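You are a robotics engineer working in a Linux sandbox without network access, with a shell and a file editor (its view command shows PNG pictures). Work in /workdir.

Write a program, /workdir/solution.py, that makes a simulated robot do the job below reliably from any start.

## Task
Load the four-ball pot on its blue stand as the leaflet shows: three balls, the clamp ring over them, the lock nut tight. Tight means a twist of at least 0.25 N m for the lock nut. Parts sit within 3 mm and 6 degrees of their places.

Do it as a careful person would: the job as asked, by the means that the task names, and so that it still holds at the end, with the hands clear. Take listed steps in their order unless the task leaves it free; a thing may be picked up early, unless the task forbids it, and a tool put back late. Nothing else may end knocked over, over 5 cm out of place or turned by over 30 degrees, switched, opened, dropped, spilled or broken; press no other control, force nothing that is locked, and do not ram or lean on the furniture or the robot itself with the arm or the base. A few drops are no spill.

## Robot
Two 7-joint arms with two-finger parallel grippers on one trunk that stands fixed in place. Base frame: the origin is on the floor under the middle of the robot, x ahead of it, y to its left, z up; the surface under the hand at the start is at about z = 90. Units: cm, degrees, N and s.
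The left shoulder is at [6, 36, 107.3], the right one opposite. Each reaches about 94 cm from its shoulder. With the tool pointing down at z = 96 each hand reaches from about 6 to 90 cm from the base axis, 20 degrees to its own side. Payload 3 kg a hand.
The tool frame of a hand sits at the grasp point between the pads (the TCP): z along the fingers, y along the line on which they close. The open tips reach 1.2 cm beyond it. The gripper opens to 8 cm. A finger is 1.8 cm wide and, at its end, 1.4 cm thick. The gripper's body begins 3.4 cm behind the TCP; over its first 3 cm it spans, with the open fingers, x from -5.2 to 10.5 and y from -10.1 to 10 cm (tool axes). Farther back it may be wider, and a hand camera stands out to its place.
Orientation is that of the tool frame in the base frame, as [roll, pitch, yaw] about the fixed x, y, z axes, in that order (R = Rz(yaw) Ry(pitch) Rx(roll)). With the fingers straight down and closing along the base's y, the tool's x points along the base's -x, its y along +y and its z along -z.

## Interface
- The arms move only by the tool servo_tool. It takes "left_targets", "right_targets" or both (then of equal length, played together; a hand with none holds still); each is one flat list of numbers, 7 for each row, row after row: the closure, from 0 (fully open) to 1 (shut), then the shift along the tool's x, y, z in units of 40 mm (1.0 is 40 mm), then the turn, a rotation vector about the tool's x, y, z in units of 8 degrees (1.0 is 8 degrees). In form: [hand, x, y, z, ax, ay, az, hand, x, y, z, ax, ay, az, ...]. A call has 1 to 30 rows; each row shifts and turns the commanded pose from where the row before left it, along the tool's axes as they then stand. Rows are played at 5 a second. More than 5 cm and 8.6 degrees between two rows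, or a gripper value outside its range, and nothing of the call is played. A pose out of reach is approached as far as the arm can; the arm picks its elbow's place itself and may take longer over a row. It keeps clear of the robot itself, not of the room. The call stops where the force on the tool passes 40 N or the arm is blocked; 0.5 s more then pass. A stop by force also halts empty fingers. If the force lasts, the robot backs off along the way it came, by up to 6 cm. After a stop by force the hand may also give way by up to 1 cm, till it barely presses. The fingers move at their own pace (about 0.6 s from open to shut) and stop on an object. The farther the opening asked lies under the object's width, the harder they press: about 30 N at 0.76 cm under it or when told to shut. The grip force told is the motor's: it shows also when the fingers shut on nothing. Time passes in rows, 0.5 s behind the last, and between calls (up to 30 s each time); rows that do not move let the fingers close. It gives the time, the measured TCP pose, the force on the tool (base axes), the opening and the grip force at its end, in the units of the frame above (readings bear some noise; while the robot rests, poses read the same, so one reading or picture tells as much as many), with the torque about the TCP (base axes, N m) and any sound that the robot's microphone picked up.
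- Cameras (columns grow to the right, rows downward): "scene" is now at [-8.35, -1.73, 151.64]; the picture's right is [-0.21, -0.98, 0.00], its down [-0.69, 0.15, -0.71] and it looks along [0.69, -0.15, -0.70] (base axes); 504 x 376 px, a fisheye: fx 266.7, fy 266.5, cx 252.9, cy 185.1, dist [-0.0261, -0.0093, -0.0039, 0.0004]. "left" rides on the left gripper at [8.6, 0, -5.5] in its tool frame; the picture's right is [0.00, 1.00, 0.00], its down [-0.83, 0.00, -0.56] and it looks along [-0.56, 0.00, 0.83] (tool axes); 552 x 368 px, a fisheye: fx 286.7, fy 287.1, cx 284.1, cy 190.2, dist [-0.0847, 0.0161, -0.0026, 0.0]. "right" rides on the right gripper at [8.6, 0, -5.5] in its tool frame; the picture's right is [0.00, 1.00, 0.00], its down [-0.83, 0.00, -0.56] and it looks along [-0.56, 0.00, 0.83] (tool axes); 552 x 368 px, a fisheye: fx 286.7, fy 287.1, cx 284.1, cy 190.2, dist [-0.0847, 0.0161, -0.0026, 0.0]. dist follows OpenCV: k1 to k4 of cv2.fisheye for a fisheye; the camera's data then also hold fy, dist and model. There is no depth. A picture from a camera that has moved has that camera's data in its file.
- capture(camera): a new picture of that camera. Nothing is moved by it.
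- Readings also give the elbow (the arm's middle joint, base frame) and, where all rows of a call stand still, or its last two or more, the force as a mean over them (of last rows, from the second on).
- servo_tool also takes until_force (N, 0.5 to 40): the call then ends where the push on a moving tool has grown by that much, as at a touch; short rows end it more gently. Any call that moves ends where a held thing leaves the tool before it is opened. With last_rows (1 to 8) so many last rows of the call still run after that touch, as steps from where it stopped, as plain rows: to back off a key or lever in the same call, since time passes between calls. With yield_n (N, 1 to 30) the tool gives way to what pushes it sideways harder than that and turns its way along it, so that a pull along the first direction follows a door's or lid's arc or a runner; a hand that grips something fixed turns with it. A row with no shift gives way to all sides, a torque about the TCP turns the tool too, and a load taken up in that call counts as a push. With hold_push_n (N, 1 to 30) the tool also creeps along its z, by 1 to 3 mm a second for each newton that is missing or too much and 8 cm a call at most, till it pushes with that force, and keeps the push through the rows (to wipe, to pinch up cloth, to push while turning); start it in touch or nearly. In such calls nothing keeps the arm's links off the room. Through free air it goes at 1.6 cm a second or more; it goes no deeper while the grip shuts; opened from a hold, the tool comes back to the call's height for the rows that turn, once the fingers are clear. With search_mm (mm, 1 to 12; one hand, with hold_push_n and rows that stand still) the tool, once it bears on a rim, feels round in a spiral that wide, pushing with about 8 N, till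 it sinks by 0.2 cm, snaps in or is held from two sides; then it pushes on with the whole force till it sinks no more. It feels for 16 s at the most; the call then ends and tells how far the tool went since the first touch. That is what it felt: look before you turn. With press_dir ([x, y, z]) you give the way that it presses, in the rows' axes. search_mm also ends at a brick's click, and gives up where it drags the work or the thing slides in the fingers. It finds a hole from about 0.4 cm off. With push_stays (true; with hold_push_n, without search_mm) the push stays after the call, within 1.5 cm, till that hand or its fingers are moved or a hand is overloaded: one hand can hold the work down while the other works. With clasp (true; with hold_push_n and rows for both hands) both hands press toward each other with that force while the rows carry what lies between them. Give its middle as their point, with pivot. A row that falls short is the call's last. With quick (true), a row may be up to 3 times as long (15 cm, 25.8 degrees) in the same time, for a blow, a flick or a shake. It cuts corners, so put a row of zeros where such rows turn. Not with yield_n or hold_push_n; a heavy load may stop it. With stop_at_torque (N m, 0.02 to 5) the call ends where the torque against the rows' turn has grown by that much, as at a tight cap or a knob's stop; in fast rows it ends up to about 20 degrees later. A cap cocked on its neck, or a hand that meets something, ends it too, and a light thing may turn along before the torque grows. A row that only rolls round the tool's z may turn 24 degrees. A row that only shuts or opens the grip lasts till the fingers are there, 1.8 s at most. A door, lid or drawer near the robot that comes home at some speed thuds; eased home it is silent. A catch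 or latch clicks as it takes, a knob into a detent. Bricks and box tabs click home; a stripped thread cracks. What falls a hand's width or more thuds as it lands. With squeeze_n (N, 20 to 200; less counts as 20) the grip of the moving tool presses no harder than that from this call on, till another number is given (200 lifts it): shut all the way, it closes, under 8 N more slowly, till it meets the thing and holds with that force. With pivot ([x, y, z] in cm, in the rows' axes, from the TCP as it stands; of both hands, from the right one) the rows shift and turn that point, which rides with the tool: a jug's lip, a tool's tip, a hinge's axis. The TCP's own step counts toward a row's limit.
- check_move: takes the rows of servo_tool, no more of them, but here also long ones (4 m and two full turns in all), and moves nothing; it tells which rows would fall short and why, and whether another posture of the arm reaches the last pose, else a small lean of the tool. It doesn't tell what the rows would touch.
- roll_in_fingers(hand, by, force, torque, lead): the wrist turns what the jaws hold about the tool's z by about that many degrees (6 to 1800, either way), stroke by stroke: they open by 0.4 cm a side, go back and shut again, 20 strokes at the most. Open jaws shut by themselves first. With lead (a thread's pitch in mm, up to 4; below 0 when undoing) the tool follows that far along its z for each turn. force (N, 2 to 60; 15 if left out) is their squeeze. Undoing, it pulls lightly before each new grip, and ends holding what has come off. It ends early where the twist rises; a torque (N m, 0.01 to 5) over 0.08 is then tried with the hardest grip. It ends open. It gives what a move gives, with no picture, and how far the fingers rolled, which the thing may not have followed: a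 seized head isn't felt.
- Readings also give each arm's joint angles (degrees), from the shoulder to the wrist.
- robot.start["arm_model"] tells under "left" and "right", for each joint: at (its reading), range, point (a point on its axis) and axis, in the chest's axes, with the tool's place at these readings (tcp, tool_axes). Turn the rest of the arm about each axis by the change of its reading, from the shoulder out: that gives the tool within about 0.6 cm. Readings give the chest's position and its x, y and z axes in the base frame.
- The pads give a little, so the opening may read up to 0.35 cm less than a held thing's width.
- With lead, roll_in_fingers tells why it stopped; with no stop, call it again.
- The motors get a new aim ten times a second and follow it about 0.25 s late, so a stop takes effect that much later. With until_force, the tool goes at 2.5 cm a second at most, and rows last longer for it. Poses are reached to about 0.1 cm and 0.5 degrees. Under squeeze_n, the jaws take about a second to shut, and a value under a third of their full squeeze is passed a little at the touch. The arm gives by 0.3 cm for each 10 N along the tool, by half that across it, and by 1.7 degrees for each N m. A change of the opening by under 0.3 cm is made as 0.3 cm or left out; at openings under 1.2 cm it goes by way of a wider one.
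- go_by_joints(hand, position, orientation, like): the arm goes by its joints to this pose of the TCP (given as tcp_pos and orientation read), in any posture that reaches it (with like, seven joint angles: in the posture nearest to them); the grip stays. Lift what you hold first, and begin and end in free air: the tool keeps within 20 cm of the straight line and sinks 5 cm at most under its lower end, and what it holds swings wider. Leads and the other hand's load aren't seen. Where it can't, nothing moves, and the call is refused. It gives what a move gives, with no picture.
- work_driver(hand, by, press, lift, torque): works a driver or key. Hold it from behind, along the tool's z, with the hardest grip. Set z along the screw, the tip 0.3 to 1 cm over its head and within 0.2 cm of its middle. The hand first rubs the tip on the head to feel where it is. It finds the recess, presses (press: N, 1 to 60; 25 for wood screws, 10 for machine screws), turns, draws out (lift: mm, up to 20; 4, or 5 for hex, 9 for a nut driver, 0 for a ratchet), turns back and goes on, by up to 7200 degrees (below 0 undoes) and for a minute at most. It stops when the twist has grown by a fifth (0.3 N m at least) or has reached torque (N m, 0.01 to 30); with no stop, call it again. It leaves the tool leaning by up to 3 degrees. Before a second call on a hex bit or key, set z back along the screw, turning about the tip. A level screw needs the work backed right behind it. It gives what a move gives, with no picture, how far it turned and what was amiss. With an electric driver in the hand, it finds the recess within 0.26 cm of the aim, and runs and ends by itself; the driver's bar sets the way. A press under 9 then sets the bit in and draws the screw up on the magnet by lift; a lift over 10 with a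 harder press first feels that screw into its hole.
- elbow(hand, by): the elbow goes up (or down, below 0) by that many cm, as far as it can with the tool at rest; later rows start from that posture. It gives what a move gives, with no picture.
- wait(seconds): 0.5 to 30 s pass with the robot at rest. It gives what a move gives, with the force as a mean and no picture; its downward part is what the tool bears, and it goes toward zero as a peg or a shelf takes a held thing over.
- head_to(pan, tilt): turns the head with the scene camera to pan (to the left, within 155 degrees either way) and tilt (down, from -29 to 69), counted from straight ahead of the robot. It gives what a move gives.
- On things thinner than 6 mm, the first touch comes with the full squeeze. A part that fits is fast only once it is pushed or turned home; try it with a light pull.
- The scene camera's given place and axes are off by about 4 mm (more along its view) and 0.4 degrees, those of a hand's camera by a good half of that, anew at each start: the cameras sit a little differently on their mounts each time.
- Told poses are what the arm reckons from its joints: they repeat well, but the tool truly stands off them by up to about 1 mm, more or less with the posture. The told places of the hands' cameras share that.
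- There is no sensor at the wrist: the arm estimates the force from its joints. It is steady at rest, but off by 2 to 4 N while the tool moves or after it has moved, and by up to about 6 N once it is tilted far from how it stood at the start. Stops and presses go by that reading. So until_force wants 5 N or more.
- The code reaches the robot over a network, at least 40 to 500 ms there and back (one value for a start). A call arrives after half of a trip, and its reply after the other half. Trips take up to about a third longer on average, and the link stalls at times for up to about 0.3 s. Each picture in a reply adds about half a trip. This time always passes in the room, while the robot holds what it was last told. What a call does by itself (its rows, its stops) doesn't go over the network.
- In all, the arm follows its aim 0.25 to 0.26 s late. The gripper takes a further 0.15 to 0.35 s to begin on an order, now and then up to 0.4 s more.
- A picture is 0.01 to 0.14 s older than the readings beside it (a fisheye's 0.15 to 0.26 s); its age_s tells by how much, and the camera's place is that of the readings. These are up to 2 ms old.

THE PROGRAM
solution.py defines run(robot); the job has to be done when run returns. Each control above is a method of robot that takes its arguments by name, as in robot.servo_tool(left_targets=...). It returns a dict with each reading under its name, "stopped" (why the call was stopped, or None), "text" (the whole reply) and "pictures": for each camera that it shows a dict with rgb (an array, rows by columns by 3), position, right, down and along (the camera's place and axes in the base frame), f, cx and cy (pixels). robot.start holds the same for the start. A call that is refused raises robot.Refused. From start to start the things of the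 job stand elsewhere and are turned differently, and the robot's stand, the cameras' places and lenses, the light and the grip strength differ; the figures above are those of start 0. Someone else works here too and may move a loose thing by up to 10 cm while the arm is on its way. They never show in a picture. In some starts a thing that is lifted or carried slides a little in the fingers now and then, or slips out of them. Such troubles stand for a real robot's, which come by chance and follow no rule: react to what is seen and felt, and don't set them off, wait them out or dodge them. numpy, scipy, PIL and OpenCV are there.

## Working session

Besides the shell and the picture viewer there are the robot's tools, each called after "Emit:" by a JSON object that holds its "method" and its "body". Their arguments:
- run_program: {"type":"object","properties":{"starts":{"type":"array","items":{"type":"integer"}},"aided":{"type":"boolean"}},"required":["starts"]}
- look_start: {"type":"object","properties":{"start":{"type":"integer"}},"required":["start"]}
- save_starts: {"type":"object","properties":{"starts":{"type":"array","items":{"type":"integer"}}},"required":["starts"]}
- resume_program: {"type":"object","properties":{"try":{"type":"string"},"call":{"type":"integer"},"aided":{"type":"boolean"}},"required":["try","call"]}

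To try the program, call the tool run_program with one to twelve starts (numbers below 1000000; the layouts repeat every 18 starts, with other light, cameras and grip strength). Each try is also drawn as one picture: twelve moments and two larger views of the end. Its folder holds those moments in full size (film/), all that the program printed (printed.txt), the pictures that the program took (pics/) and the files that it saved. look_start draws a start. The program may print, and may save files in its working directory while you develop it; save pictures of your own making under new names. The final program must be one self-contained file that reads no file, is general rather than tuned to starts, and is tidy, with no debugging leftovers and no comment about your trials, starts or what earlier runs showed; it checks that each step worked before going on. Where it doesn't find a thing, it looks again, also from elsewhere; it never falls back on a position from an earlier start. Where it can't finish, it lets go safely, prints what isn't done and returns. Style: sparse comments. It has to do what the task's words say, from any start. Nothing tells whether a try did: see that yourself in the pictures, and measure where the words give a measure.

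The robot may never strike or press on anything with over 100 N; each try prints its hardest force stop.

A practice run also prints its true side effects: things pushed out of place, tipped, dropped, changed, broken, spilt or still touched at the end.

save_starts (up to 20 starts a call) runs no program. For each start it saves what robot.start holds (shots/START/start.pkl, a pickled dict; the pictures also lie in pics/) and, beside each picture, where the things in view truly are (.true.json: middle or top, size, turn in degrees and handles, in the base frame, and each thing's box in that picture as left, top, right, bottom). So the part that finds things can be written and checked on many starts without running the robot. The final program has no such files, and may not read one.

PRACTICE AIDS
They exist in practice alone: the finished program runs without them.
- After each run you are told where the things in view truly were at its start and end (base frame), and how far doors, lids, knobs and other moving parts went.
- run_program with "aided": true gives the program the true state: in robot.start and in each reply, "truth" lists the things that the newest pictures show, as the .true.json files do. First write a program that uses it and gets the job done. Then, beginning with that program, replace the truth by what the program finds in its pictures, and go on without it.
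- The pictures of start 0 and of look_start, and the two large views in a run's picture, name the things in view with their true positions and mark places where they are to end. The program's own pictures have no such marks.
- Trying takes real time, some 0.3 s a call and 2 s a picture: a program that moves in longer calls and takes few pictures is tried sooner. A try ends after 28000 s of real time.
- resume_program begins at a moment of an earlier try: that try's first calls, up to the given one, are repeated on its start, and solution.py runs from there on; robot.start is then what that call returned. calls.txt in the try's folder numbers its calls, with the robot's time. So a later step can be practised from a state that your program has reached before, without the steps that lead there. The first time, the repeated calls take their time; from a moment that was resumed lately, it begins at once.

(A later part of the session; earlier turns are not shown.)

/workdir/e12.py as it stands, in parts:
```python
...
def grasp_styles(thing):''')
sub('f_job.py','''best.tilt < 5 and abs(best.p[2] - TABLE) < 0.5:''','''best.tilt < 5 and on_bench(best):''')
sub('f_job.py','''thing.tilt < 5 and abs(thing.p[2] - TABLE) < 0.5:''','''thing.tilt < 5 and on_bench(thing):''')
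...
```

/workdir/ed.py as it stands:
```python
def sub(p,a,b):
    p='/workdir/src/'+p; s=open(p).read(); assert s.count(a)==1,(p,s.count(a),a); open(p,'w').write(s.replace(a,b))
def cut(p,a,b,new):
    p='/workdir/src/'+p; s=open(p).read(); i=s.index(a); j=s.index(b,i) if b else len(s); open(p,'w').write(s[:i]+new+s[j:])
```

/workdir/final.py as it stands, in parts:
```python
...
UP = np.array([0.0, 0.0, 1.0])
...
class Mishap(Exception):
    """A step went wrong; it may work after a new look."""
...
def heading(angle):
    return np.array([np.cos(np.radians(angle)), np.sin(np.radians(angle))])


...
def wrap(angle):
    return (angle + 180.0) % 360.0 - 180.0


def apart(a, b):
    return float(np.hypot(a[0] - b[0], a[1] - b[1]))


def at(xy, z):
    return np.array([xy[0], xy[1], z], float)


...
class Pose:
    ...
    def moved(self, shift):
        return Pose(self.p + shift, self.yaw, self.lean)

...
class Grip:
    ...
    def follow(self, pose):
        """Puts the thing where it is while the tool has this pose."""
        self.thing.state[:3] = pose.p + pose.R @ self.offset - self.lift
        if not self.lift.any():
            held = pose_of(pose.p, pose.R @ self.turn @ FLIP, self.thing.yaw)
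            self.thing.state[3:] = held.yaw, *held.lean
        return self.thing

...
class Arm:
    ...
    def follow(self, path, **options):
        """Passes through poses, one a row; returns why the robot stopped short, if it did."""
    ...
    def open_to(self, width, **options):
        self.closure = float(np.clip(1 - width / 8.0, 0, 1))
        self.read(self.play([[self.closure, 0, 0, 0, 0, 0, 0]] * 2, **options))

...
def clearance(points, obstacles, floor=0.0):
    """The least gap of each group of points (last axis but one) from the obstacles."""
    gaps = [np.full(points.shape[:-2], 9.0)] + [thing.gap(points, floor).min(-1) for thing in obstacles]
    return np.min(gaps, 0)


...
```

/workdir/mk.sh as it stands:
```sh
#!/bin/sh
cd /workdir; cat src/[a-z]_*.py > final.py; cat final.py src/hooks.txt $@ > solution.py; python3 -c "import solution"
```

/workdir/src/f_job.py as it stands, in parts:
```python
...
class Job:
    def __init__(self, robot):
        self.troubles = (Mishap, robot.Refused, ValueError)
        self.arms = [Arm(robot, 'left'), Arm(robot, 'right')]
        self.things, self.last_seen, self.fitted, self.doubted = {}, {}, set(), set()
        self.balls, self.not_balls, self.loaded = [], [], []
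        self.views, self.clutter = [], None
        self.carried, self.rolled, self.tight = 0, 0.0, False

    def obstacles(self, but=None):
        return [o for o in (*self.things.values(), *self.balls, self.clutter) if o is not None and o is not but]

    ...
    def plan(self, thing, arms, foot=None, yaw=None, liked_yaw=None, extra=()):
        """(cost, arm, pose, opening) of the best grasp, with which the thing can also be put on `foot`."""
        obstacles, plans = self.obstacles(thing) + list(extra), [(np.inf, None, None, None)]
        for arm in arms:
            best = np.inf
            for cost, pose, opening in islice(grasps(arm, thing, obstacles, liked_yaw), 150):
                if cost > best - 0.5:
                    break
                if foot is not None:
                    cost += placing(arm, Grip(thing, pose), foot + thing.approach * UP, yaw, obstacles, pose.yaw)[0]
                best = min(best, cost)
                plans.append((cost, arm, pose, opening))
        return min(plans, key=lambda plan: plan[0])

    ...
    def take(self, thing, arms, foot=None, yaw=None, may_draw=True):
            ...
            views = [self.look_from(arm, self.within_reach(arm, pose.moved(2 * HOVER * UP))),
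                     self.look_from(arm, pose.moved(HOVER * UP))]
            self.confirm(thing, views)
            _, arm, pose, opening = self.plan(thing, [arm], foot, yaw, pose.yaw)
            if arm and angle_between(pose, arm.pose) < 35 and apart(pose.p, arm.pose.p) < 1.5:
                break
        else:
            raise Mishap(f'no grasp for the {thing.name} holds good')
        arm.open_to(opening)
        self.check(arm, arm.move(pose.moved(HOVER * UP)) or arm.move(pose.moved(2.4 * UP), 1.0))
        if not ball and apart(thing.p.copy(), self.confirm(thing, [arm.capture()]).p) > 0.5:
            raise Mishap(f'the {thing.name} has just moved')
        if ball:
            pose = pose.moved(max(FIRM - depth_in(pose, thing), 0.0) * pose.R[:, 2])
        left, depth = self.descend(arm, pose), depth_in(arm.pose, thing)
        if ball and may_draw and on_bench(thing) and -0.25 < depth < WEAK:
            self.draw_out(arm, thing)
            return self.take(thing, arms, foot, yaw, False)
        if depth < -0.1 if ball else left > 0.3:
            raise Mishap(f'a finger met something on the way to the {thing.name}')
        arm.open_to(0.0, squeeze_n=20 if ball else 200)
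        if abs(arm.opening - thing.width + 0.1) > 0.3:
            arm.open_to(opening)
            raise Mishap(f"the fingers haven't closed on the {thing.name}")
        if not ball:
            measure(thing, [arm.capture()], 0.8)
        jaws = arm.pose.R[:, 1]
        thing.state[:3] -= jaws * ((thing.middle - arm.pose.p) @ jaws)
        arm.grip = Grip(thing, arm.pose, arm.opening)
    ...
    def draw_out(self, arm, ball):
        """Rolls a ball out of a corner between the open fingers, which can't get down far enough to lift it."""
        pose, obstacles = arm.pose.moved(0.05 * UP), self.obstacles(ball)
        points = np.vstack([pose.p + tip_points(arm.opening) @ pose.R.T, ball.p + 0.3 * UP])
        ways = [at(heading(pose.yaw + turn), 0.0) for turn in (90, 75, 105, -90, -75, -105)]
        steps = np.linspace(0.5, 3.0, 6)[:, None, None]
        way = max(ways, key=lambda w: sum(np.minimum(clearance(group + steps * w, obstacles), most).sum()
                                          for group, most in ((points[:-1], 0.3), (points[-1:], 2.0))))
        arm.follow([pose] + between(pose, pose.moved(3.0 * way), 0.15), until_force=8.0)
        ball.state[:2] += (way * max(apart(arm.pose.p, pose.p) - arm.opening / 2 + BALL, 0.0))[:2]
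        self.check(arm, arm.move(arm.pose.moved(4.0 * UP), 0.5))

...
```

```bash
cd /workdir && cat > e13.py <<'EOF'
from ed import *
cut('f_job.py','''        pose, obstacles = arm.pose.moved(0.05 * UP)''','''        arm.follow([pose] + between''','''        pose, obstacles = arm.pose.moved(0.05 * UP), self.obstacles(ball)
        way = max((at(heading(pose.yaw + turn), 0.0) for turn in (90, -90)),
                  key=lambda way: clearance(np.linspace(ball.p, ball.p + 4.0 * way, 9)[:, None], obstacles).sum())
''')
sub('f_job.py','''        self.views, self.clutter = [], None
''','''        self.views, self.clutter, self.failed_grasps = [], None, []
''')
sub('f_job.py','''                if foot is not None:
                    cost += placing''','''                cost += 2.5 * sum(apart(pose.p, other.p) < 1.0 and abs(wrap(2 * (pose.yaw - other.yaw))) < 20
                                  for other in self.failed_grasps)
                if foot is not None:
                    cost += placing''')
sub('f_job.py','''        if depth < -0.1 if ball else left > 0.3:
''','''        if depth < -0.1 if ball else left > 0.3:
            self.failed_grasps.append(pose)
''')
sub('f_job.py','''            arm.open_to(opening)
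            raise Mishap(f"the fingers haven't''','''            self.failed_grasps.append(pose)
            arm.open_to(opening)
            raise Mishap(f"the fingers haven't''')
EOF
python3 e13.py; ./mk.sh; awk 'length>120' final.py; sed -n '/    def plan(/,/    def let_go/p' final.py
```

```text
    def plan(self, thing, arms, foot=None, yaw=None, liked_yaw=None, extra=()):
        """(cost, arm, pose, opening) of the best grasp, with which the thing can also be put on `foot`."""
        obstacles, plans = self.obstacles(thing) + list(extra), [(np.inf, None, None, None)]
        for arm in arms:
            best = np.inf
            for cost, pose, opening in islice(grasps(arm, thing, obstacles, liked_yaw), 150):
                if cost > best - 0.5:
                    break
                cost += 2.5 * sum(apart(pose.p, other.p) < 1.0 and abs(wrap(2 * (pose.yaw - other.yaw))) < 20
                                  for other in self.failed_grasps)
                if foot is not None:
                    cost += placing(arm, Grip(thing, pose), foot + thing.approach * UP, yaw, obstacles, pose.yaw)[0]
                best = min(best, cost)
                plans.append((cost, arm, pose, opening))
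        return min(plans, key=lambda plan: plan[0])

    def arm_for(self, thing, foot, yaw=None):
        """The arm that is to take a thing to its place. If neither can well do it, the thing is moved first."""
        cost, arm, _, _ = self.plan(thing, self.arms, foot, yaw)
        if cost > 4.0 and cost > self.plan(thing, self.arms)[0] + 3.5:
            self.set_aside(thing)
            cost, arm, _, _ = self.plan(thing, self.arms, foot, yaw)
        if arm is None:
            raise Mishap(f"the {thing.name} can't be taken where it lies")
        return arm

    def take(self, thing, arms, foot=None, yaw=None, may_draw=True):
        ball = isinstance(thing, Ball)
        _, arm, pose, opening = self.plan(thing, arms, foot, yaw)
        for _ in range(4):
            if arm is None:
                raise Mishap(f"the {thing.name} can't be taken where it lies")
            arm.open_to(8.0)
            views = [self.look_from(arm, self.within_reach(arm, pose.moved(2 * HOVER * UP))),
                     self.look_from(arm, pose.moved(HOVER * UP))]
            self.confirm(thing, views)
            _, arm, pose, opening = self.plan(thing, [arm], foot, yaw, pose.yaw)
            if arm and angle_between(pose, arm.pose) < 35 and apart(pose.p, arm.pose.p) < 1.5:
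                break
        else:
            raise Mishap(f'no grasp for the {thing.name} holds good')
        arm.open_to(opening)
        self.check(arm, arm.move(pose.moved(HOVER * UP)) or arm.move(pose.moved(2.4 * UP), 1.0))
        if not ball and apart(thing.p.copy(), self.confirm(thing, [arm.capture()]).p) > 0.5:
            raise Mishap(f'the {thing.name} has just moved')
        if ball:
            pose = pose.moved(max(FIRM - depth_in(pose, thing), 0.0) * pose.R[:, 2])
        left, depth = self.descend(arm, pose), depth_in(arm.pose, thing)
        if ball and may_draw and on_bench(thing) and -0.25 < depth < WEAK:
            self.draw_out(arm, thing)
            return self.take(thing, arms, foot, yaw, False)
        if depth < -0.1 if ball else left > 0.3:
            self.failed_grasps.append(pose)
            raise Mishap(f'a finger met something on the way to the {thing.name}')
        arm.open_to(0.0, squeeze_n=20 if ball else 200)
        if abs(arm.opening - thing.width + 0.1) > 0.3:
            self.failed_grasps.append(pose)
            arm.open_to(opening)
            raise Mishap(f"the fingers haven't closed on the {thing.name}")
        if not ball:
            measure(thing, [arm.capture()], 0.8)
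        jaws = arm.pose.R[:, 1]
        thing.state[:3] -= jaws * ((thing.middle - arm.pose.p) @ jaws)
        arm.grip = Grip(thing, arm.pose, arm.opening)
        return arm

    def draw_out(self, arm, ball):
        """Rolls a ball out of a corner between the open fingers, which can't get down far enough to lift it."""
        pose, obstacles = arm.pose.moved(0.05 * UP), self.obstacles(ball)
        way = max((at(heading(pose.yaw + turn), 0.0) for turn in (90, -90)),
                  key=lambda way: clearance(np.linspace(ball.p, ball.p + 4.0 * way, 9)[:, None], obstacles).sum())
        arm.follow([pose] + between(pose, pose.moved(3.0 * way), 0.15), until_force=8.0)
        ball.state[:2] += (way * max(apart(arm.pose.p, pose.p) - arm.opening / 2 + BALL, 0.0))[:2]
        self.check(arm, arm.move(arm.pose.moved(4.0 * UP), 0.5))

    def let_go(self, arm):
```

Emit:
{"method": "run_program", "body": {"starts": [202,220,238,211,212,213,214,215], "aided": true}}

```text
start 202: the program ran to its end; ended at 695 s after 390 calls; force stops 0; side effects: none; picture: runs/050_start202/film.png
truly, at the start (base frame, cm): ball pot middle [71.9, -18.4, 91.8], turned -121.0 degrees; test ball middle [67.8, 25.3, 90.6], turned -96.0 degrees; test ball middle [72.8, 15.4, 90.6], turned -27.0 degrees; clamp ring middle [78.7, -1.9, 91.0], turned -128.0 degrees; lock nut middle [59.1, -4.6, 91.0], turned 45.0 degrees; filter funnel middle [71.8, -34.5, 93.7], turned -90.0 degrees; yellow membrane cassette middle [62.6, -36.5, 90.5], turned -90.0 degrees; ball rest middle [71.7, 29.5, 91.0], turned -96.0 degrees; filter funnel middle [71.4, -42.0, 93.7], turned -90.0 degrees; blue membrane cassette middle [62.0, -43.0, 90.5], turned -90.0 degrees; filter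 funnel middle [71.0, -49.5, 93.7], turned -90.0 degrees; red membrane cassette middle [63.2, -49.5, 90.5], turned -90.0 degrees
truly, at the end (base frame, cm): ball pot middle [70.0, 4.1, 93.0], turned -91.0 degrees; test ball middle [70.5, 8.3, 93.8], turned -54.0 degrees; clamp ring middle [70.1, 9.0, 94.7], turned -114.0 degrees; lock nut middle [70.1, 9.0, 95.2], turned 29.0 degrees; blue membrane cassette middle [62.0, -43.0, 90.5], turned -90.0 degrees; yellow membrane cassette middle [62.6, -36.5, 90.5], turned -90.0 degrees; red membrane cassette middle [63.2, -49.5, 90.5], turned -90.0 degrees; filter funnel middle [71.0, -49.5, 93.7], turned -90.0 degrees; filter funnel middle [71.4, -42.0, 93.7], turned -90.0 degrees; filter funnel middle [71.8, -34.5, 93.7], turned -90.0 degrees; computer mouse middle [48.0, 77.8, 91.9], turned -95.0 degrees
While fitting the clamp ring: the clamp ring is no longer where it was seen.
The lock nut bears 0.51 N m.
Done.

start 220: the program ran to its end; ended at 730 s after 395 calls; force stops 0; side effects: none; picture: runs/050_start220/film.png
truly, at the start (base frame, cm): ball pot middle [71.9, -18.4, 91.8], turned -121.0 degrees; test ball middle [67.8, 25.3, 90.6], turned -96.0 degrees; test ball middle [72.8, 15.4, 90.6], turned -27.0 degrees; clamp ring middle [78.7, -1.9, 91.0], turned -128.0 degrees; lock nut middle [59.1, -4.6, 91.0], turned 45.0 degrees; ball rest middle [71.7, 29.5, 91.0], turned -96.0 degrees; yellow membrane cassette middle [62.6, -36.5, 90.5], turned -90.0 degrees; filter funnel middle [71.8, -34.5, 93.7], turned -90.0 degrees; blue membrane cassette middle [62.0, -43.0, 90.5], turned -90.0 degrees; filter funnel middle [71.4, -42.0, 93.7], turned -90.0 degrees; red membrane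 cassette middle [63.2, -49.5, 90.5], turned -90.0 degrees
truly, at the end (base frame, cm): ball pot middle [70.0, 4.1, 93.0], turned -91.0 degrees; test ball middle [70.7, 8.5, 93.8], turned -115.0 degrees; test ball middle [69.4, 9.0, 93.8], turned -56.0 degrees; clamp ring middle [70.1, 9.0, 94.7], turned -130.0 degrees; lock nut middle [70.1, 9.0, 95.2], turned 27.0 degrees; blue membrane cassette middle [62.0, -43.0, 90.5], turned -90.0 degrees; yellow membrane cassette middle [62.6, -36.5, 90.5], turned -90.0 degrees; red membrane cassette middle [63.2, -49.5, 90.5], turned -90.0 degrees; filter funnel middle [71.0, -49.5, 93.7], turned -90.0 degrees; filter funnel middle [71.4, -42.0, 93.7], turned -90.0 degrees; filter funnel middle [71.8, -34.5, 93.7], turned -90.0 degrees; computer mouse middle [48.0, 77.8, 91.9], turned -95.0 degrees
While seating the pot: the pot is no longer where it was seen.
The lock nut bears 0.52 N m.
Done.

start 238: the program ran to its end; ended at 690 s after 317 calls; force stops 0; side effects: none; picture: runs/050_start238/film.png
truly, at the start (base frame, cm): ball pot middle [71.9, -18.4, 91.8], turned -121.0 degrees; test ball middle [67.8, 25.3, 90.6], turned -96.0 degrees; test ball middle [72.8, 15.4, 90.6], turned -27.0 degrees; clamp ring middle [78.7, -1.9, 91.0], turned -128.0 degrees; lock nut middle [59.1, -4.6, 91.0], turned 45.0 degrees; filter funnel middle [71.8, -34.5, 93.7], turned -90.0 degrees; yellow membrane cassette middle [62.6, -36.5, 90.5], turned -90.0 degrees; ball rest middle [71.7, 29.5, 91.0], turned -96.0 degrees; filter funnel middle [71.4, -42.0, 93.7], turned -90.0 degrees; blue membrane cassette middle [62.0, -43.0, 90.5], turned -90.0 degrees; filter funnel middle [71.0, -49.5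, 93.7], turned -90.0 degrees; red membrane cassette middle [63.2, -49.5, 90.5], turned -90.0 degrees
truly, at the end (base frame, cm): ball pot middle [70.0, 4.1, 93.0], turned -91.0 degrees; test ball middle [70.5, 8.3, 93.8], turned -107.0 degrees; test ball middle [69.5, 9.0, 93.8], turned -79.0 degrees; clamp ring middle [70.1, 8.9, 94.7], turned -130.0 degrees; lock nut middle [70.1, 8.9, 95.2], turned 30.0 degrees; blue membrane cassette middle [62.0, -43.0, 90.5], turned -90.0 degrees; yellow membrane cassette middle [62.6, -36.5, 90.5], turned -90.0 degrees; red membrane cassette middle [63.2, -49.5, 90.5], turned -90.0 degrees; filter funnel middle [71.0, -49.5, 93.7], turned -90.0 degrees; filter funnel middle [71.4, -42.0, 93.7], turned -90.0 degrees; filter funnel middle [71.8, -34.5, 93.7], turned -90.0 degrees; computer mouse middle [48.0, 77.8, 91.9], turned -95.0 degrees
The lock nut bears 0.51 N m.
Done.

start 211: the program ran to its end; ended at 628 s after 320 calls; force stops 0; side effects: none; picture: runs/050_start211/film.png
truly, at the start (base frame, cm): ball pot middle [70.7, -27.2, 91.8], turned 3.0 degrees; test ball middle [54.4, 17.6, 90.6], turned -49.0 degrees; test ball middle [69.0, -4.4, 91.8], turned 171.0 degrees; test ball middle [68.8, -7.9, 91.8], turned 63.0 degrees; clamp ring middle [74.9, 26.3, 91.0], turned 8.0 degrees; lock nut middle [55.8, -9.8, 91.0], turned 119.0 degrees; filter funnel middle [71.8, -49.5, 93.7], turned -90.0 degrees; yellow membrane cassette middle [62.6, -51.5, 90.5], turned -90.0 degrees; ball rest middle [64.0, 13.0, 91.0], turned -90.0 degrees; filter funnel middle [71.4, -57.0, 93.7], turned -90.0 degrees; blue membrane cassette middle [62.0, -58.0, 90.5], turned -90.0 degrees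; filter funnel middle [71.0, -64.5, 93.7], turned -90.0 degrees; red membrane cassette middle [63.2, -64.5, 90.5], turned -90.0 degrees
truly, at the end (base frame, cm): ball pot middle [70.0, -10.9, 93.0], turned -91.0 degrees; clamp ring middle [70.1, -6.0, 94.7], turned 7.0 degrees; lock nut middle [70.1, -6.0, 95.2], turned 105.0 degrees; computer mouse middle [48.0, 62.8, 91.9], turned -95.0 degrees; yellow membrane cassette middle [62.6, -51.5, 90.5], turned -90.0 degrees; blue membrane cassette middle [62.0, -58.0, 90.5], turned -90.0 degrees; filter funnel middle [71.8, -49.5, 93.7], turned -90.0 degrees; red membrane cassette middle [63.2, -64.5, 90.5], turned -90.0 degrees; filter funnel middle [71.4, -57.0, 93.7], turned -90.0 degrees
The lock nut bears 0.66 N m.
Done.

start 212: the program ran to its end; ended at 838 s after 453 calls; force stops 0; side effects: none; picture: runs/050_start212/film.png
truly, at the start (base frame, cm): ball pot middle [52.2, -35.2, 91.8], turned -95.0 degrees; test ball middle [49.3, -0.4, 90.6], turned -80.0 degrees; test ball middle [60.3, 28.6, 90.6], turned -179.0 degrees; test ball middle [46.6, -11.8, 90.6], turned -50.0 degrees; clamp ring middle [51.2, 1.5, 91.0], turned -94.0 degrees; lock nut middle [67.1, -18.3, 91.0], turned 14.0 degrees; ball rest middle [54.0, 18.0, 91.0], turned -90.0 degrees; filter funnel middle [61.8, -44.5, 93.7], turned -90.0 degrees; four-ball pot leaflet middle [90.9, -8.0, 103.3], turned -76.0 degrees; yellow membrane cassette middle [52.6, -46.5, 90.5], turned -90.0 degrees; filter funnel middle [61.4, -52.0, 93.7], turned -90.0 degrees; blue membrane cassette middle [52.0, -53.0, 90.5], turned -90.0 degrees; filter funnel middle [61.0, -59.5, 93.7], turned -90.0 degrees
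truly, at the end (base frame, cm): ball pot middle [60.0, -5.8, 93.0], turned -91.0 degrees; clamp ring middle [60.1, -1.0, 94.7], turned -95.0 degrees; lock nut middle [60.1, -1.0, 95.2], turned -1.0 degrees; yellow membrane cassette middle [52.6, -46.5, 90.5], turned -90.0 degrees; blue membrane cassette middle [52.0, -53.0, 90.5], turned -90.0 degrees; filter funnel middle [61.8, -44.5, 93.7], turned -90.0 degrees; filter funnel middle [61.4, -52.0, 93.7], turned -90.0 degrees; red membrane cassette middle [53.2, -59.5, 90.5], turned -90.0 degrees; computer mouse middle [38.0, 67.8, 91.9], turned -95.0 degrees; filter funnel middle [61.0, -59.5, 93.7], turned -90.0 degrees; ball rest middle [54.0, 18.0, 91.0], turned -90.0 degrees
While seating the pot: the pot has slipped out of the fingers.
While seating the pot: the pot has slipped out of the fingers.
The lock nut bears 0.52 N m.
Done.

start 213: the program ran to its end; ended at 640 s after 270 calls; force stops 0; side effects: none; picture: runs/050_start213/film.png
truly, at the start (base frame, cm): ball pot middle [42.2, -1.2, 91.8], turned 22.0 degrees; test ball middle [68.2, 9.2, 90.6], turned -131.0 degrees; test ball middle [65.8, 3.7, 90.6], turned -141.0 degrees; test ball middle [62.5, -14.1, 90.6], turned -148.0 degrees; clamp ring middle [64.4, 16.0, 91.0], turned -166.0 degrees; lock nut middle [46.3, -14.6, 91.0], turned 18.0 degrees; ball rest middle [54.0, 18.0, 91.0], turned -90.0 degrees; filter funnel middle [61.8, -44.5, 93.7], turned -90.0 degrees; yellow membrane cassette middle [52.6, -46.5, 90.5], turned -90.0 degrees; filter funnel middle [61.4, -52.0, 93.7], turned -90.0 degrees; four-ball pot leaflet middle [86.5, 0.9, 103.3], turned -95.0 degrees; blue membrane cassette middle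 [52.0, -53.0, 90.5], turned -90.0 degrees
truly, at the end (base frame, cm): ball pot middle [60.0, -5.9, 93.0], turned -91.0 degrees; test ball middle [60.5, -1.7, 93.8], turned -147.0 degrees; clamp ring middle [60.1, -1.0, 94.7], turned -167.0 degrees; lock nut middle [60.1, -1.0, 95.2], turned 3.0 degrees; yellow membrane cassette middle [52.6, -46.5, 90.5], turned -90.0 degrees; blue membrane cassette middle [52.0, -53.0, 90.5], turned -90.0 degrees; filter funnel middle [61.8, -44.5, 93.7], turned -90.0 degrees; filter funnel middle [61.4, -52.0, 93.7], turned -90.0 degrees; red membrane cassette middle [53.2, -59.5, 90.5], turned -90.0 degrees; computer mouse middle [38.0, 67.8, 91.9], turned -95.0 degrees; filter funnel middle [61.0, -59.5, 93.7], turned -90.0 degrees; ball rest middle [54.0, 18.0, 91.0], turned -90.0 degrees
The lock nut bears 0.68 N m.
Done.

start 214: the program ran to its end; ended at 709 s after 376 calls; force stops 0; side effects: none; picture: runs/050_start214/film.png
truly, at the start (base frame, cm): ball pot middle [63.5, -33.3, 91.8], turned 1.0 degrees; test ball middle [52.6, -10.5, 90.6], turned 126.0 degrees; test ball middle [53.6, -7.0, 90.6], turned 84.0 degrees; test ball middle [72.7, 1.8, 90.6], turned -155.0 degrees; clamp ring middle [64.1, -22.4, 91.0], turned 31.0 degrees; lock nut middle [74.2, -19.9, 91.0], turned 143.0 degrees; ball rest middle [59.0, 13.0, 91.0], turned -90.0 degrees; filter funnel middle [66.8, -49.5, 93.7], turned -90.0 degrees; yellow membrane cassette middle [57.6, -51.5, 90.5], turned -90.0 degrees; filter funnel middle [66.4, -57.0, 93.7], turned -90.0 degrees; blue membrane cassette middle [57.0, -58.0, 90.5], turned -90.0 degrees; four-ball pot leaflet middle [94.3, -8.9, 103.3],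 turned -94.0 degrees; filter funnel middle [66.0, -64.5, 93.7], turned -90.0 degrees; red membrane cassette middle [58.2, -64.5, 90.5], turned -90.0 degrees
truly, at the end (base frame, cm): ball pot middle [65.0, -10.9, 93.0], turned -91.0 degrees; test ball middle [65.2, -6.8, 93.8], turned 115.0 degrees; test ball middle [64.3, -5.8, 93.8], turned 68.0 degrees; test ball middle [65.6, -5.5, 93.8], turned -157.0 degrees; clamp ring middle [65.1, -6.1, 94.7], turned 30.0 degrees; lock nut middle [65.1, -6.0, 95.2], turned 125.0 degrees; computer mouse middle [43.0, 62.8, 91.9], turned -95.0 degrees; yellow membrane cassette middle [57.6, -51.5, 90.5], turned -90.0 degrees; blue membrane cassette middle [57.0, -58.0, 90.5], turned -90.0 degrees; filter funnel middle [66.8, -49.5, 93.7], turned -90.0 degrees; red membrane cassette middle [58.2, -64.5, 90.5], turned -90.0 degrees; filter funnel middle [66.4, -57.0, 93.7], turned -90.0 degrees; filter funnel middle [66.0, -64.5, 93.7], turned -90.0 degrees
While seating the pot: the pot has slipped out of the fingers.
The lock nut bears 0.49 N m.
Done.

start 215: the program ran to its end; ended at 543 s after 267 calls; force stops 0; side effects: none; picture: runs/050_start215/film.png
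truly, at the start (base frame, cm): ball pot middle [46.6, -16.0, 91.8], turned 168.0 degrees; test ball middle [74.0, 22.8, 90.6], turned 131.0 degrees; test ball middle [57.8, -10.0, 90.6], turned -163.0 degrees; test ball middle [68.7, 20.8, 90.6], turned 2.0 degrees; clamp ring middle [76.9, 24.3, 91.0], turned -94.0 degrees; lock nut middle [54.4, 9.8, 91.0], turned -28.0 degrees; ball rest middle [59.0, 23.0, 91.0], turned -90.0 degrees; yellow membrane cassette middle [57.6, -41.5, 90.5], turned -90.0 degrees; filter funnel middle [66.8, -39.5, 93.7], turned -90.0 degrees; blue membrane cassette middle [57.0, -48.0, 90.5], turned -90.0 degrees; filter funnel middle [66.4, -47.0, 93.7], turned -90.0 degrees
truly, at the end (base frame, cm): ball pot middle [65.0, -0.9, 93.0], turned -91.0 degrees; test ball middle [65.2, 3.2, 93.8], turned 112.0 degrees; clamp ring middle [65.1, 4.0, 94.7], turned -95.0 degrees; lock nut middle [65.1, 3.9, 95.2], turned -47.0 degrees; blue membrane cassette middle [57.0, -48.0, 90.5], turned -90.0 degrees; yellow membrane cassette middle [57.6, -41.5, 90.5], turned -90.0 degrees; red membrane cassette middle [58.2, -54.5, 90.5], turned -90.0 degrees; filter funnel middle [66.4, -47.0, 93.7], turned -90.0 degrees; filter funnel middle [66.8, -39.5, 93.7], turned -90.0 degrees; filter funnel middle [66.0, -54.5, 93.7], turned -90.0 degrees; computer mouse middle [43.0, 72.8, 91.9], turned -95.0 degrees; ball rest middle [59.0, 23.0, 91.0], turned -90.0 degrees
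The lock nut bears 0.61 N m.
Done.
```

```bash
cd /workdir && python3 stat2.py 050; grep -H "dr[ae]w" runs/050_*/log.txt | cut -c1-200; for s in 212 214; do echo == $s; grep -B5 -A3 "slipped" runs/050_start$s/log.txt | cut -c1-330; done; for s in 202 220 238; do grep -A3 "confirm ball \[72" runs/050_start$s/log.txt | cut -c1-220; done
```

```text
050 28 look err mean/sd [-0.01  0.01] [0.07 0.08] hops {'pot': [0, 11], 'clamp ring': [0, 9], 'lock nut': [0, 8]}
    [('start213', 'clamp ring', 'left', np.float64(0.15), np.float64(0.18))]
runs/050_start202/log.txt:[192 306s] draw from [72.53, 15.35, 90.0] [72.56, 15.33, 91.91] yaw -89.6 [0.2, 0.3] depth -0.08 op 2.38
runs/050_start202/log.txt:[194 312s] drew out to [74.92, 15.37, 90.0] [75.55, 15.35, 95.93]
runs/050_start220/log.txt:[250 418s] draw from [72.85, 15.35, 90.0] [72.84, 15.31, 91.94] yaw -90.0 [0.2, 0.2] depth -0.11 op 1.87
runs/050_start220/log.txt:[252 424s] drew out to [75.5, 15.35, 90.0] [75.8, 15.36, 96.02]
runs/050_start238/log.txt:[192 372s] draw from [72.61, 15.35, 90.0] [72.62, 15.35, 91.94] yaw -90.1 [-0.2, 0.2] depth -0.11 op 2.27
runs/050_start238/log.txt:[194 379s] drew out to [75.13, 15.35, 90.0] [75.6, 15.33, 95.92]
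== 212
[68 114s] confirm pot [52.59, -30.36, 90.0, -94.44] -> [52.52, -30.38, 90.0, -94.48] sup 0.8 TRUE [52.62, -30.37, 91.8] yaw -95.0 tilt 0 z [90.0, 93.6]
[73 120s] confirm pot [52.52, -30.38, 90.0, -94.48] -> [52.53, -30.38, 90.0, -94.51] sup 0.78 TRUE [52.62, -30.37, 91.8] yaw -95.0 tilt 0 z [90.0, 93.6]
[74 122s] descend [52.52, -30.38, 93.5] left 0.04 xy err [-0.0, 0.1]
[77 126s] took pot right [52.51, -30.29, 93.54] yaw -4.5 lean [0.01, 0.1] op 4.48 offset [-0.04, 0.0, 3.54]
[78 128s]   call servo_tool {} stopped: stopped in row 7 (right hand): the held thing left the tool; the commanded pose is now the [53.67, -25.99, 96.32] F [0.9, -1.3, 0.3] M [-0.02, -0.09, 0.01] op 0.0 {}
[79 129s] PRINT While seating the pot: the pot has slipped out of the fingers.
[108 170s] survey {'thorough': False} ['nut(67.1,-18.3,90.0 t0 s0.76 l0.92)', 'rest(54.0,18.0,90.0 t0 s0.90 l0.44)', 'ring(51.1,1.5,90.0 t0 s0.80 l0.87)', 'pot(53.0,-28.8,90.0 t0 s0.74 l0.69)', 'ball(46.5,-11.8,90.0 t0 s0.00 l1.12)', 'ball(60.2,28.5,90.0 t0 s0.00 l0.97)', 'ball(49.2,-0.5,90.0 t0 s0.00 l0.89)']
[118 194s] lie pot near [53.0, -28.8, 91.8] -> [52.98, -28.85, 91.79] yaw -96 tilt 0 sup 0.70 TRUE-own [0.05, 0.07, 0.0] yaw -96.0 tilt 0
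[135 227s] confirm pot [52.98, -28.85, 90.0, -96.24] -> [52.97, -28.85, 90.0, -96.17] sup 0.81 TRUE [53.01, -28.78, 91.8] yaw -96.0 tilt 0 z [90.0, 93.6]
[140 233s] confirm pot [52.97, -28.85, 90.0, -96.17] -> [52.96, -28.87, 90.0, -96.26] sup 0.72 TRUE [53.01, -28.78, 91.8] yaw -96.0 tilt 0 z [90.0, 93.6]
[141 235s] descend [52.97, -28.85, 93.5] left -0.06 xy err [0.03, 0.0]
[144 238s] took pot right [53.01, -28.84, 93.45] yaw -6.2 lean [0.12, 0.19] op 4.48 offset [0.01, -0.0, 3.45]
[145 242s]   call servo_tool {} stopped: stopped in row 17 (right hand): the held thing left the tool; the commanded pose is now th [56.76, -13.7, 97.8] F [0.9, -1.8, -1.3] M [0.21, -0.04, -0.03] op 3.49 {}
[146 243s] PRINT While seating the pot: the pot has slipped out of the fingers.
[205 323s] survey {'thorough': True} ['nut(67.1,-18.3,90.0 t0 s0.73 l0.90)', 'rest(54.0,18.0,90.0 t0 s0.87 l0.47)', 'ring(51.1,1.5,90.0 t0 s0.79 l0.91)', 'pot(55.9,-16.8,90.0 t0 s0.67 l0.68)', 'ball(49.2,-0.5,90.0 t0 s0.00 l1.19)', 'ball(46.5,-11.8,90.0 t0 s0.00 l1.11)', 'ball(60.2,28.5,90.0 t0 s0.00 l1.05)']
[215 350s] lie pot near [56.2, -16.8, 91.8] -> [55.88, -16.84, 91.77] yaw -95 tilt 0 sup 0.71 TRUE-own [0.03, 0.08, 0.04] yaw -95.0 tilt 0
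[232 383s] confirm pot [55.88, -16.84, 90.0, -94.79] -> [55.89, -16.85, 90.0, -94.77] sup 0.79 TRUE [55.92, -16.77, 91.8] yaw -95.0 tilt 0 z [90.0, 93.6]
== 214
[68 114s] confirm pot [58.58, -33.35, 90.0, 0.12] -> [58.65, -33.38, 90.0, 0.36] sup 0.56 TRUE [58.65, -33.38, 91.8] yaw 1.0 tilt 0 z [90.0, 93.6]
[73 120s] confirm pot [58.65, -33.38, 90.0, 0.36] -> [58.68, -33.4, 90.0, 0.29] sup 0.52 TRUE [58.65, -33.38, 91.8] yaw 1.0 tilt 0 z [90.0, 93.6]
[74 123s] descend [58.65, -33.38, 93.5] left 0.01 xy err [0.06, 0.01]
[77 126s] took pot right [58.67, -33.36, 93.52] yaw 90.4 lean [-0.0, 0.1] op 4.48 offset [0.04, -0.0, 3.52]
[78 129s]   call servo_tool {} stopped: stopped in row 9 (right hand): the held thing left the tool; the commanded pose is now the [59.97, -27.58, 96.33] F [-0.8, -0.9, -0.5] M [0.11, -0.25, -0.11] op 0.0 {}
[79 130s] PRINT While seating the pot: the pot has slipped out of the fingers.
[108 173s] survey {'thorough': False} ['nut(74.3,-20.0,90.0 t0 s0.71 l0.90)', 'rest(59.1,12.9,90.0 t0 s0.86 l0.44)', 'ring(64.1,-22.4,90.0 t0 s0.80 l0.96)', 'pot(59.1,-30.4,90.0 t0 s0.66 l0.71)', 'ball(72.5,1.8,90.0 t0 s0.00 l1.08)', 'ball(52.5,-10.5,90.0 t0 s0.00 l0.92)', 'ball(53.5,-7.0,90.0 t0 s0.00 l0.89)']
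[118 197s] lie pot near [59.3, -30.4, 91.8] -> [59.17, -30.4, 91.77] yaw -7 tilt 0 sup 0.61 TRUE-own [0.02, 0.08, -0.0] yaw -7.0 tilt 0
[135 228s] confirm pot [59.18, -30.41, 90.0, -6.82] -> [59.17, -30.39, 90.0, -6.78] sup 0.53 TRUE [59.19, -30.31, 91.8] yaw -7.0 tilt 0 z [90.0, 93.6]
[188 297s] confirm ball [72.75, 15.25, 90.0, 0.0] -> [72.53, 15.35, 90.0, 0.0] sup 0.0 TRUE [72.8, 15.4, 90.6] yaw -27.0 tilt 0 z [90.0, 91.3]
[192 306s]   call servo_tool {'until_force': 6.0} stopped: stopped in row 10 (left hand): the force on the tool changed by as much as was asked; the  [72.56, 15.33, 91.91] F [0.8, -1.1, 0.8] M [0.07, -0.04, 0.05] op 2.38
[192 306s] descend [72.53, 15.35, 91.48] left 0.42 xy err [0.03, -0.02]
[192 306s] draw from [72.53, 15.35, 90.0] [72.56, 15.33, 91.91] yaw -89.6 [0.2, 0.3] depth -0.08 op 2.38
[246 409s] confirm ball [72.75, 15.25, 90.0, 0.0] -> [72.85, 15.35, 90.0, 0.0] sup 0.0 TRUE [72.8, 15.4, 90.6] yaw -27.0 tilt 0 z [90.0, 91.3]
[250 418s]   call servo_tool {'until_force': 6.0} stopped: stopped in row 9 (left hand): the force on the tool changed by as much as was asked; the c [72.84, 15.31, 91.94] F [3.5, 1.9, 2.3] M [-0.25, 0.27, 0.05] op 1.87 
[250 418s] descend [72.85, 15.35, 91.48] left 0.45 xy err [-0.01, -0.04]
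[250 418s] draw from [72.85, 15.35, 90.0] [72.84, 15.31, 91.94] yaw -90.0 [0.2, 0.2] depth -0.11 op 1.87
[188 361s] confirm ball [72.75, 15.25, 90.0, 0.0] -> [72.61, 15.35, 90.0, 0.0] sup 0.0 TRUE [72.8, 15.4, 90.6] yaw -27.0 tilt 0 z [90.0, 91.3]
[192 372s]   call servo_tool {'until_force': 6.0} stopped: stopped in row 10 (left hand): the force on the tool changed by as much as was asked; the  [72.62, 15.35, 91.94] F [0.1, -1.5, 2.0] M [0.19, 0.04, 0.27] op 2.27 
[192 372s] descend [72.61, 15.35, 91.48] left 0.45 xy err [0.01, -0.0]
[192 372s] draw from [72.61, 15.35, 90.0] [72.62, 15.35, 91.94] yaw -90.1 [-0.2, 0.2] depth -0.11 op 2.27
```

```bash
cd /workdir && ./mk.sh && cp final.py solution.py && cp -r src src_bak5 && python3 -c "import solution" && (python3 -m pyflakes solution.py 2>/dev/null; grep -n "open(\|pickle\|truth\|TODO" solution.py; wc -l solution.py; md5sum solution.py; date)
```

```text
1523 solution.py
a32e0a5dff9711b31c41f6cdedf8fd9c  solution.py
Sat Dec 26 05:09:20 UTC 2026
```

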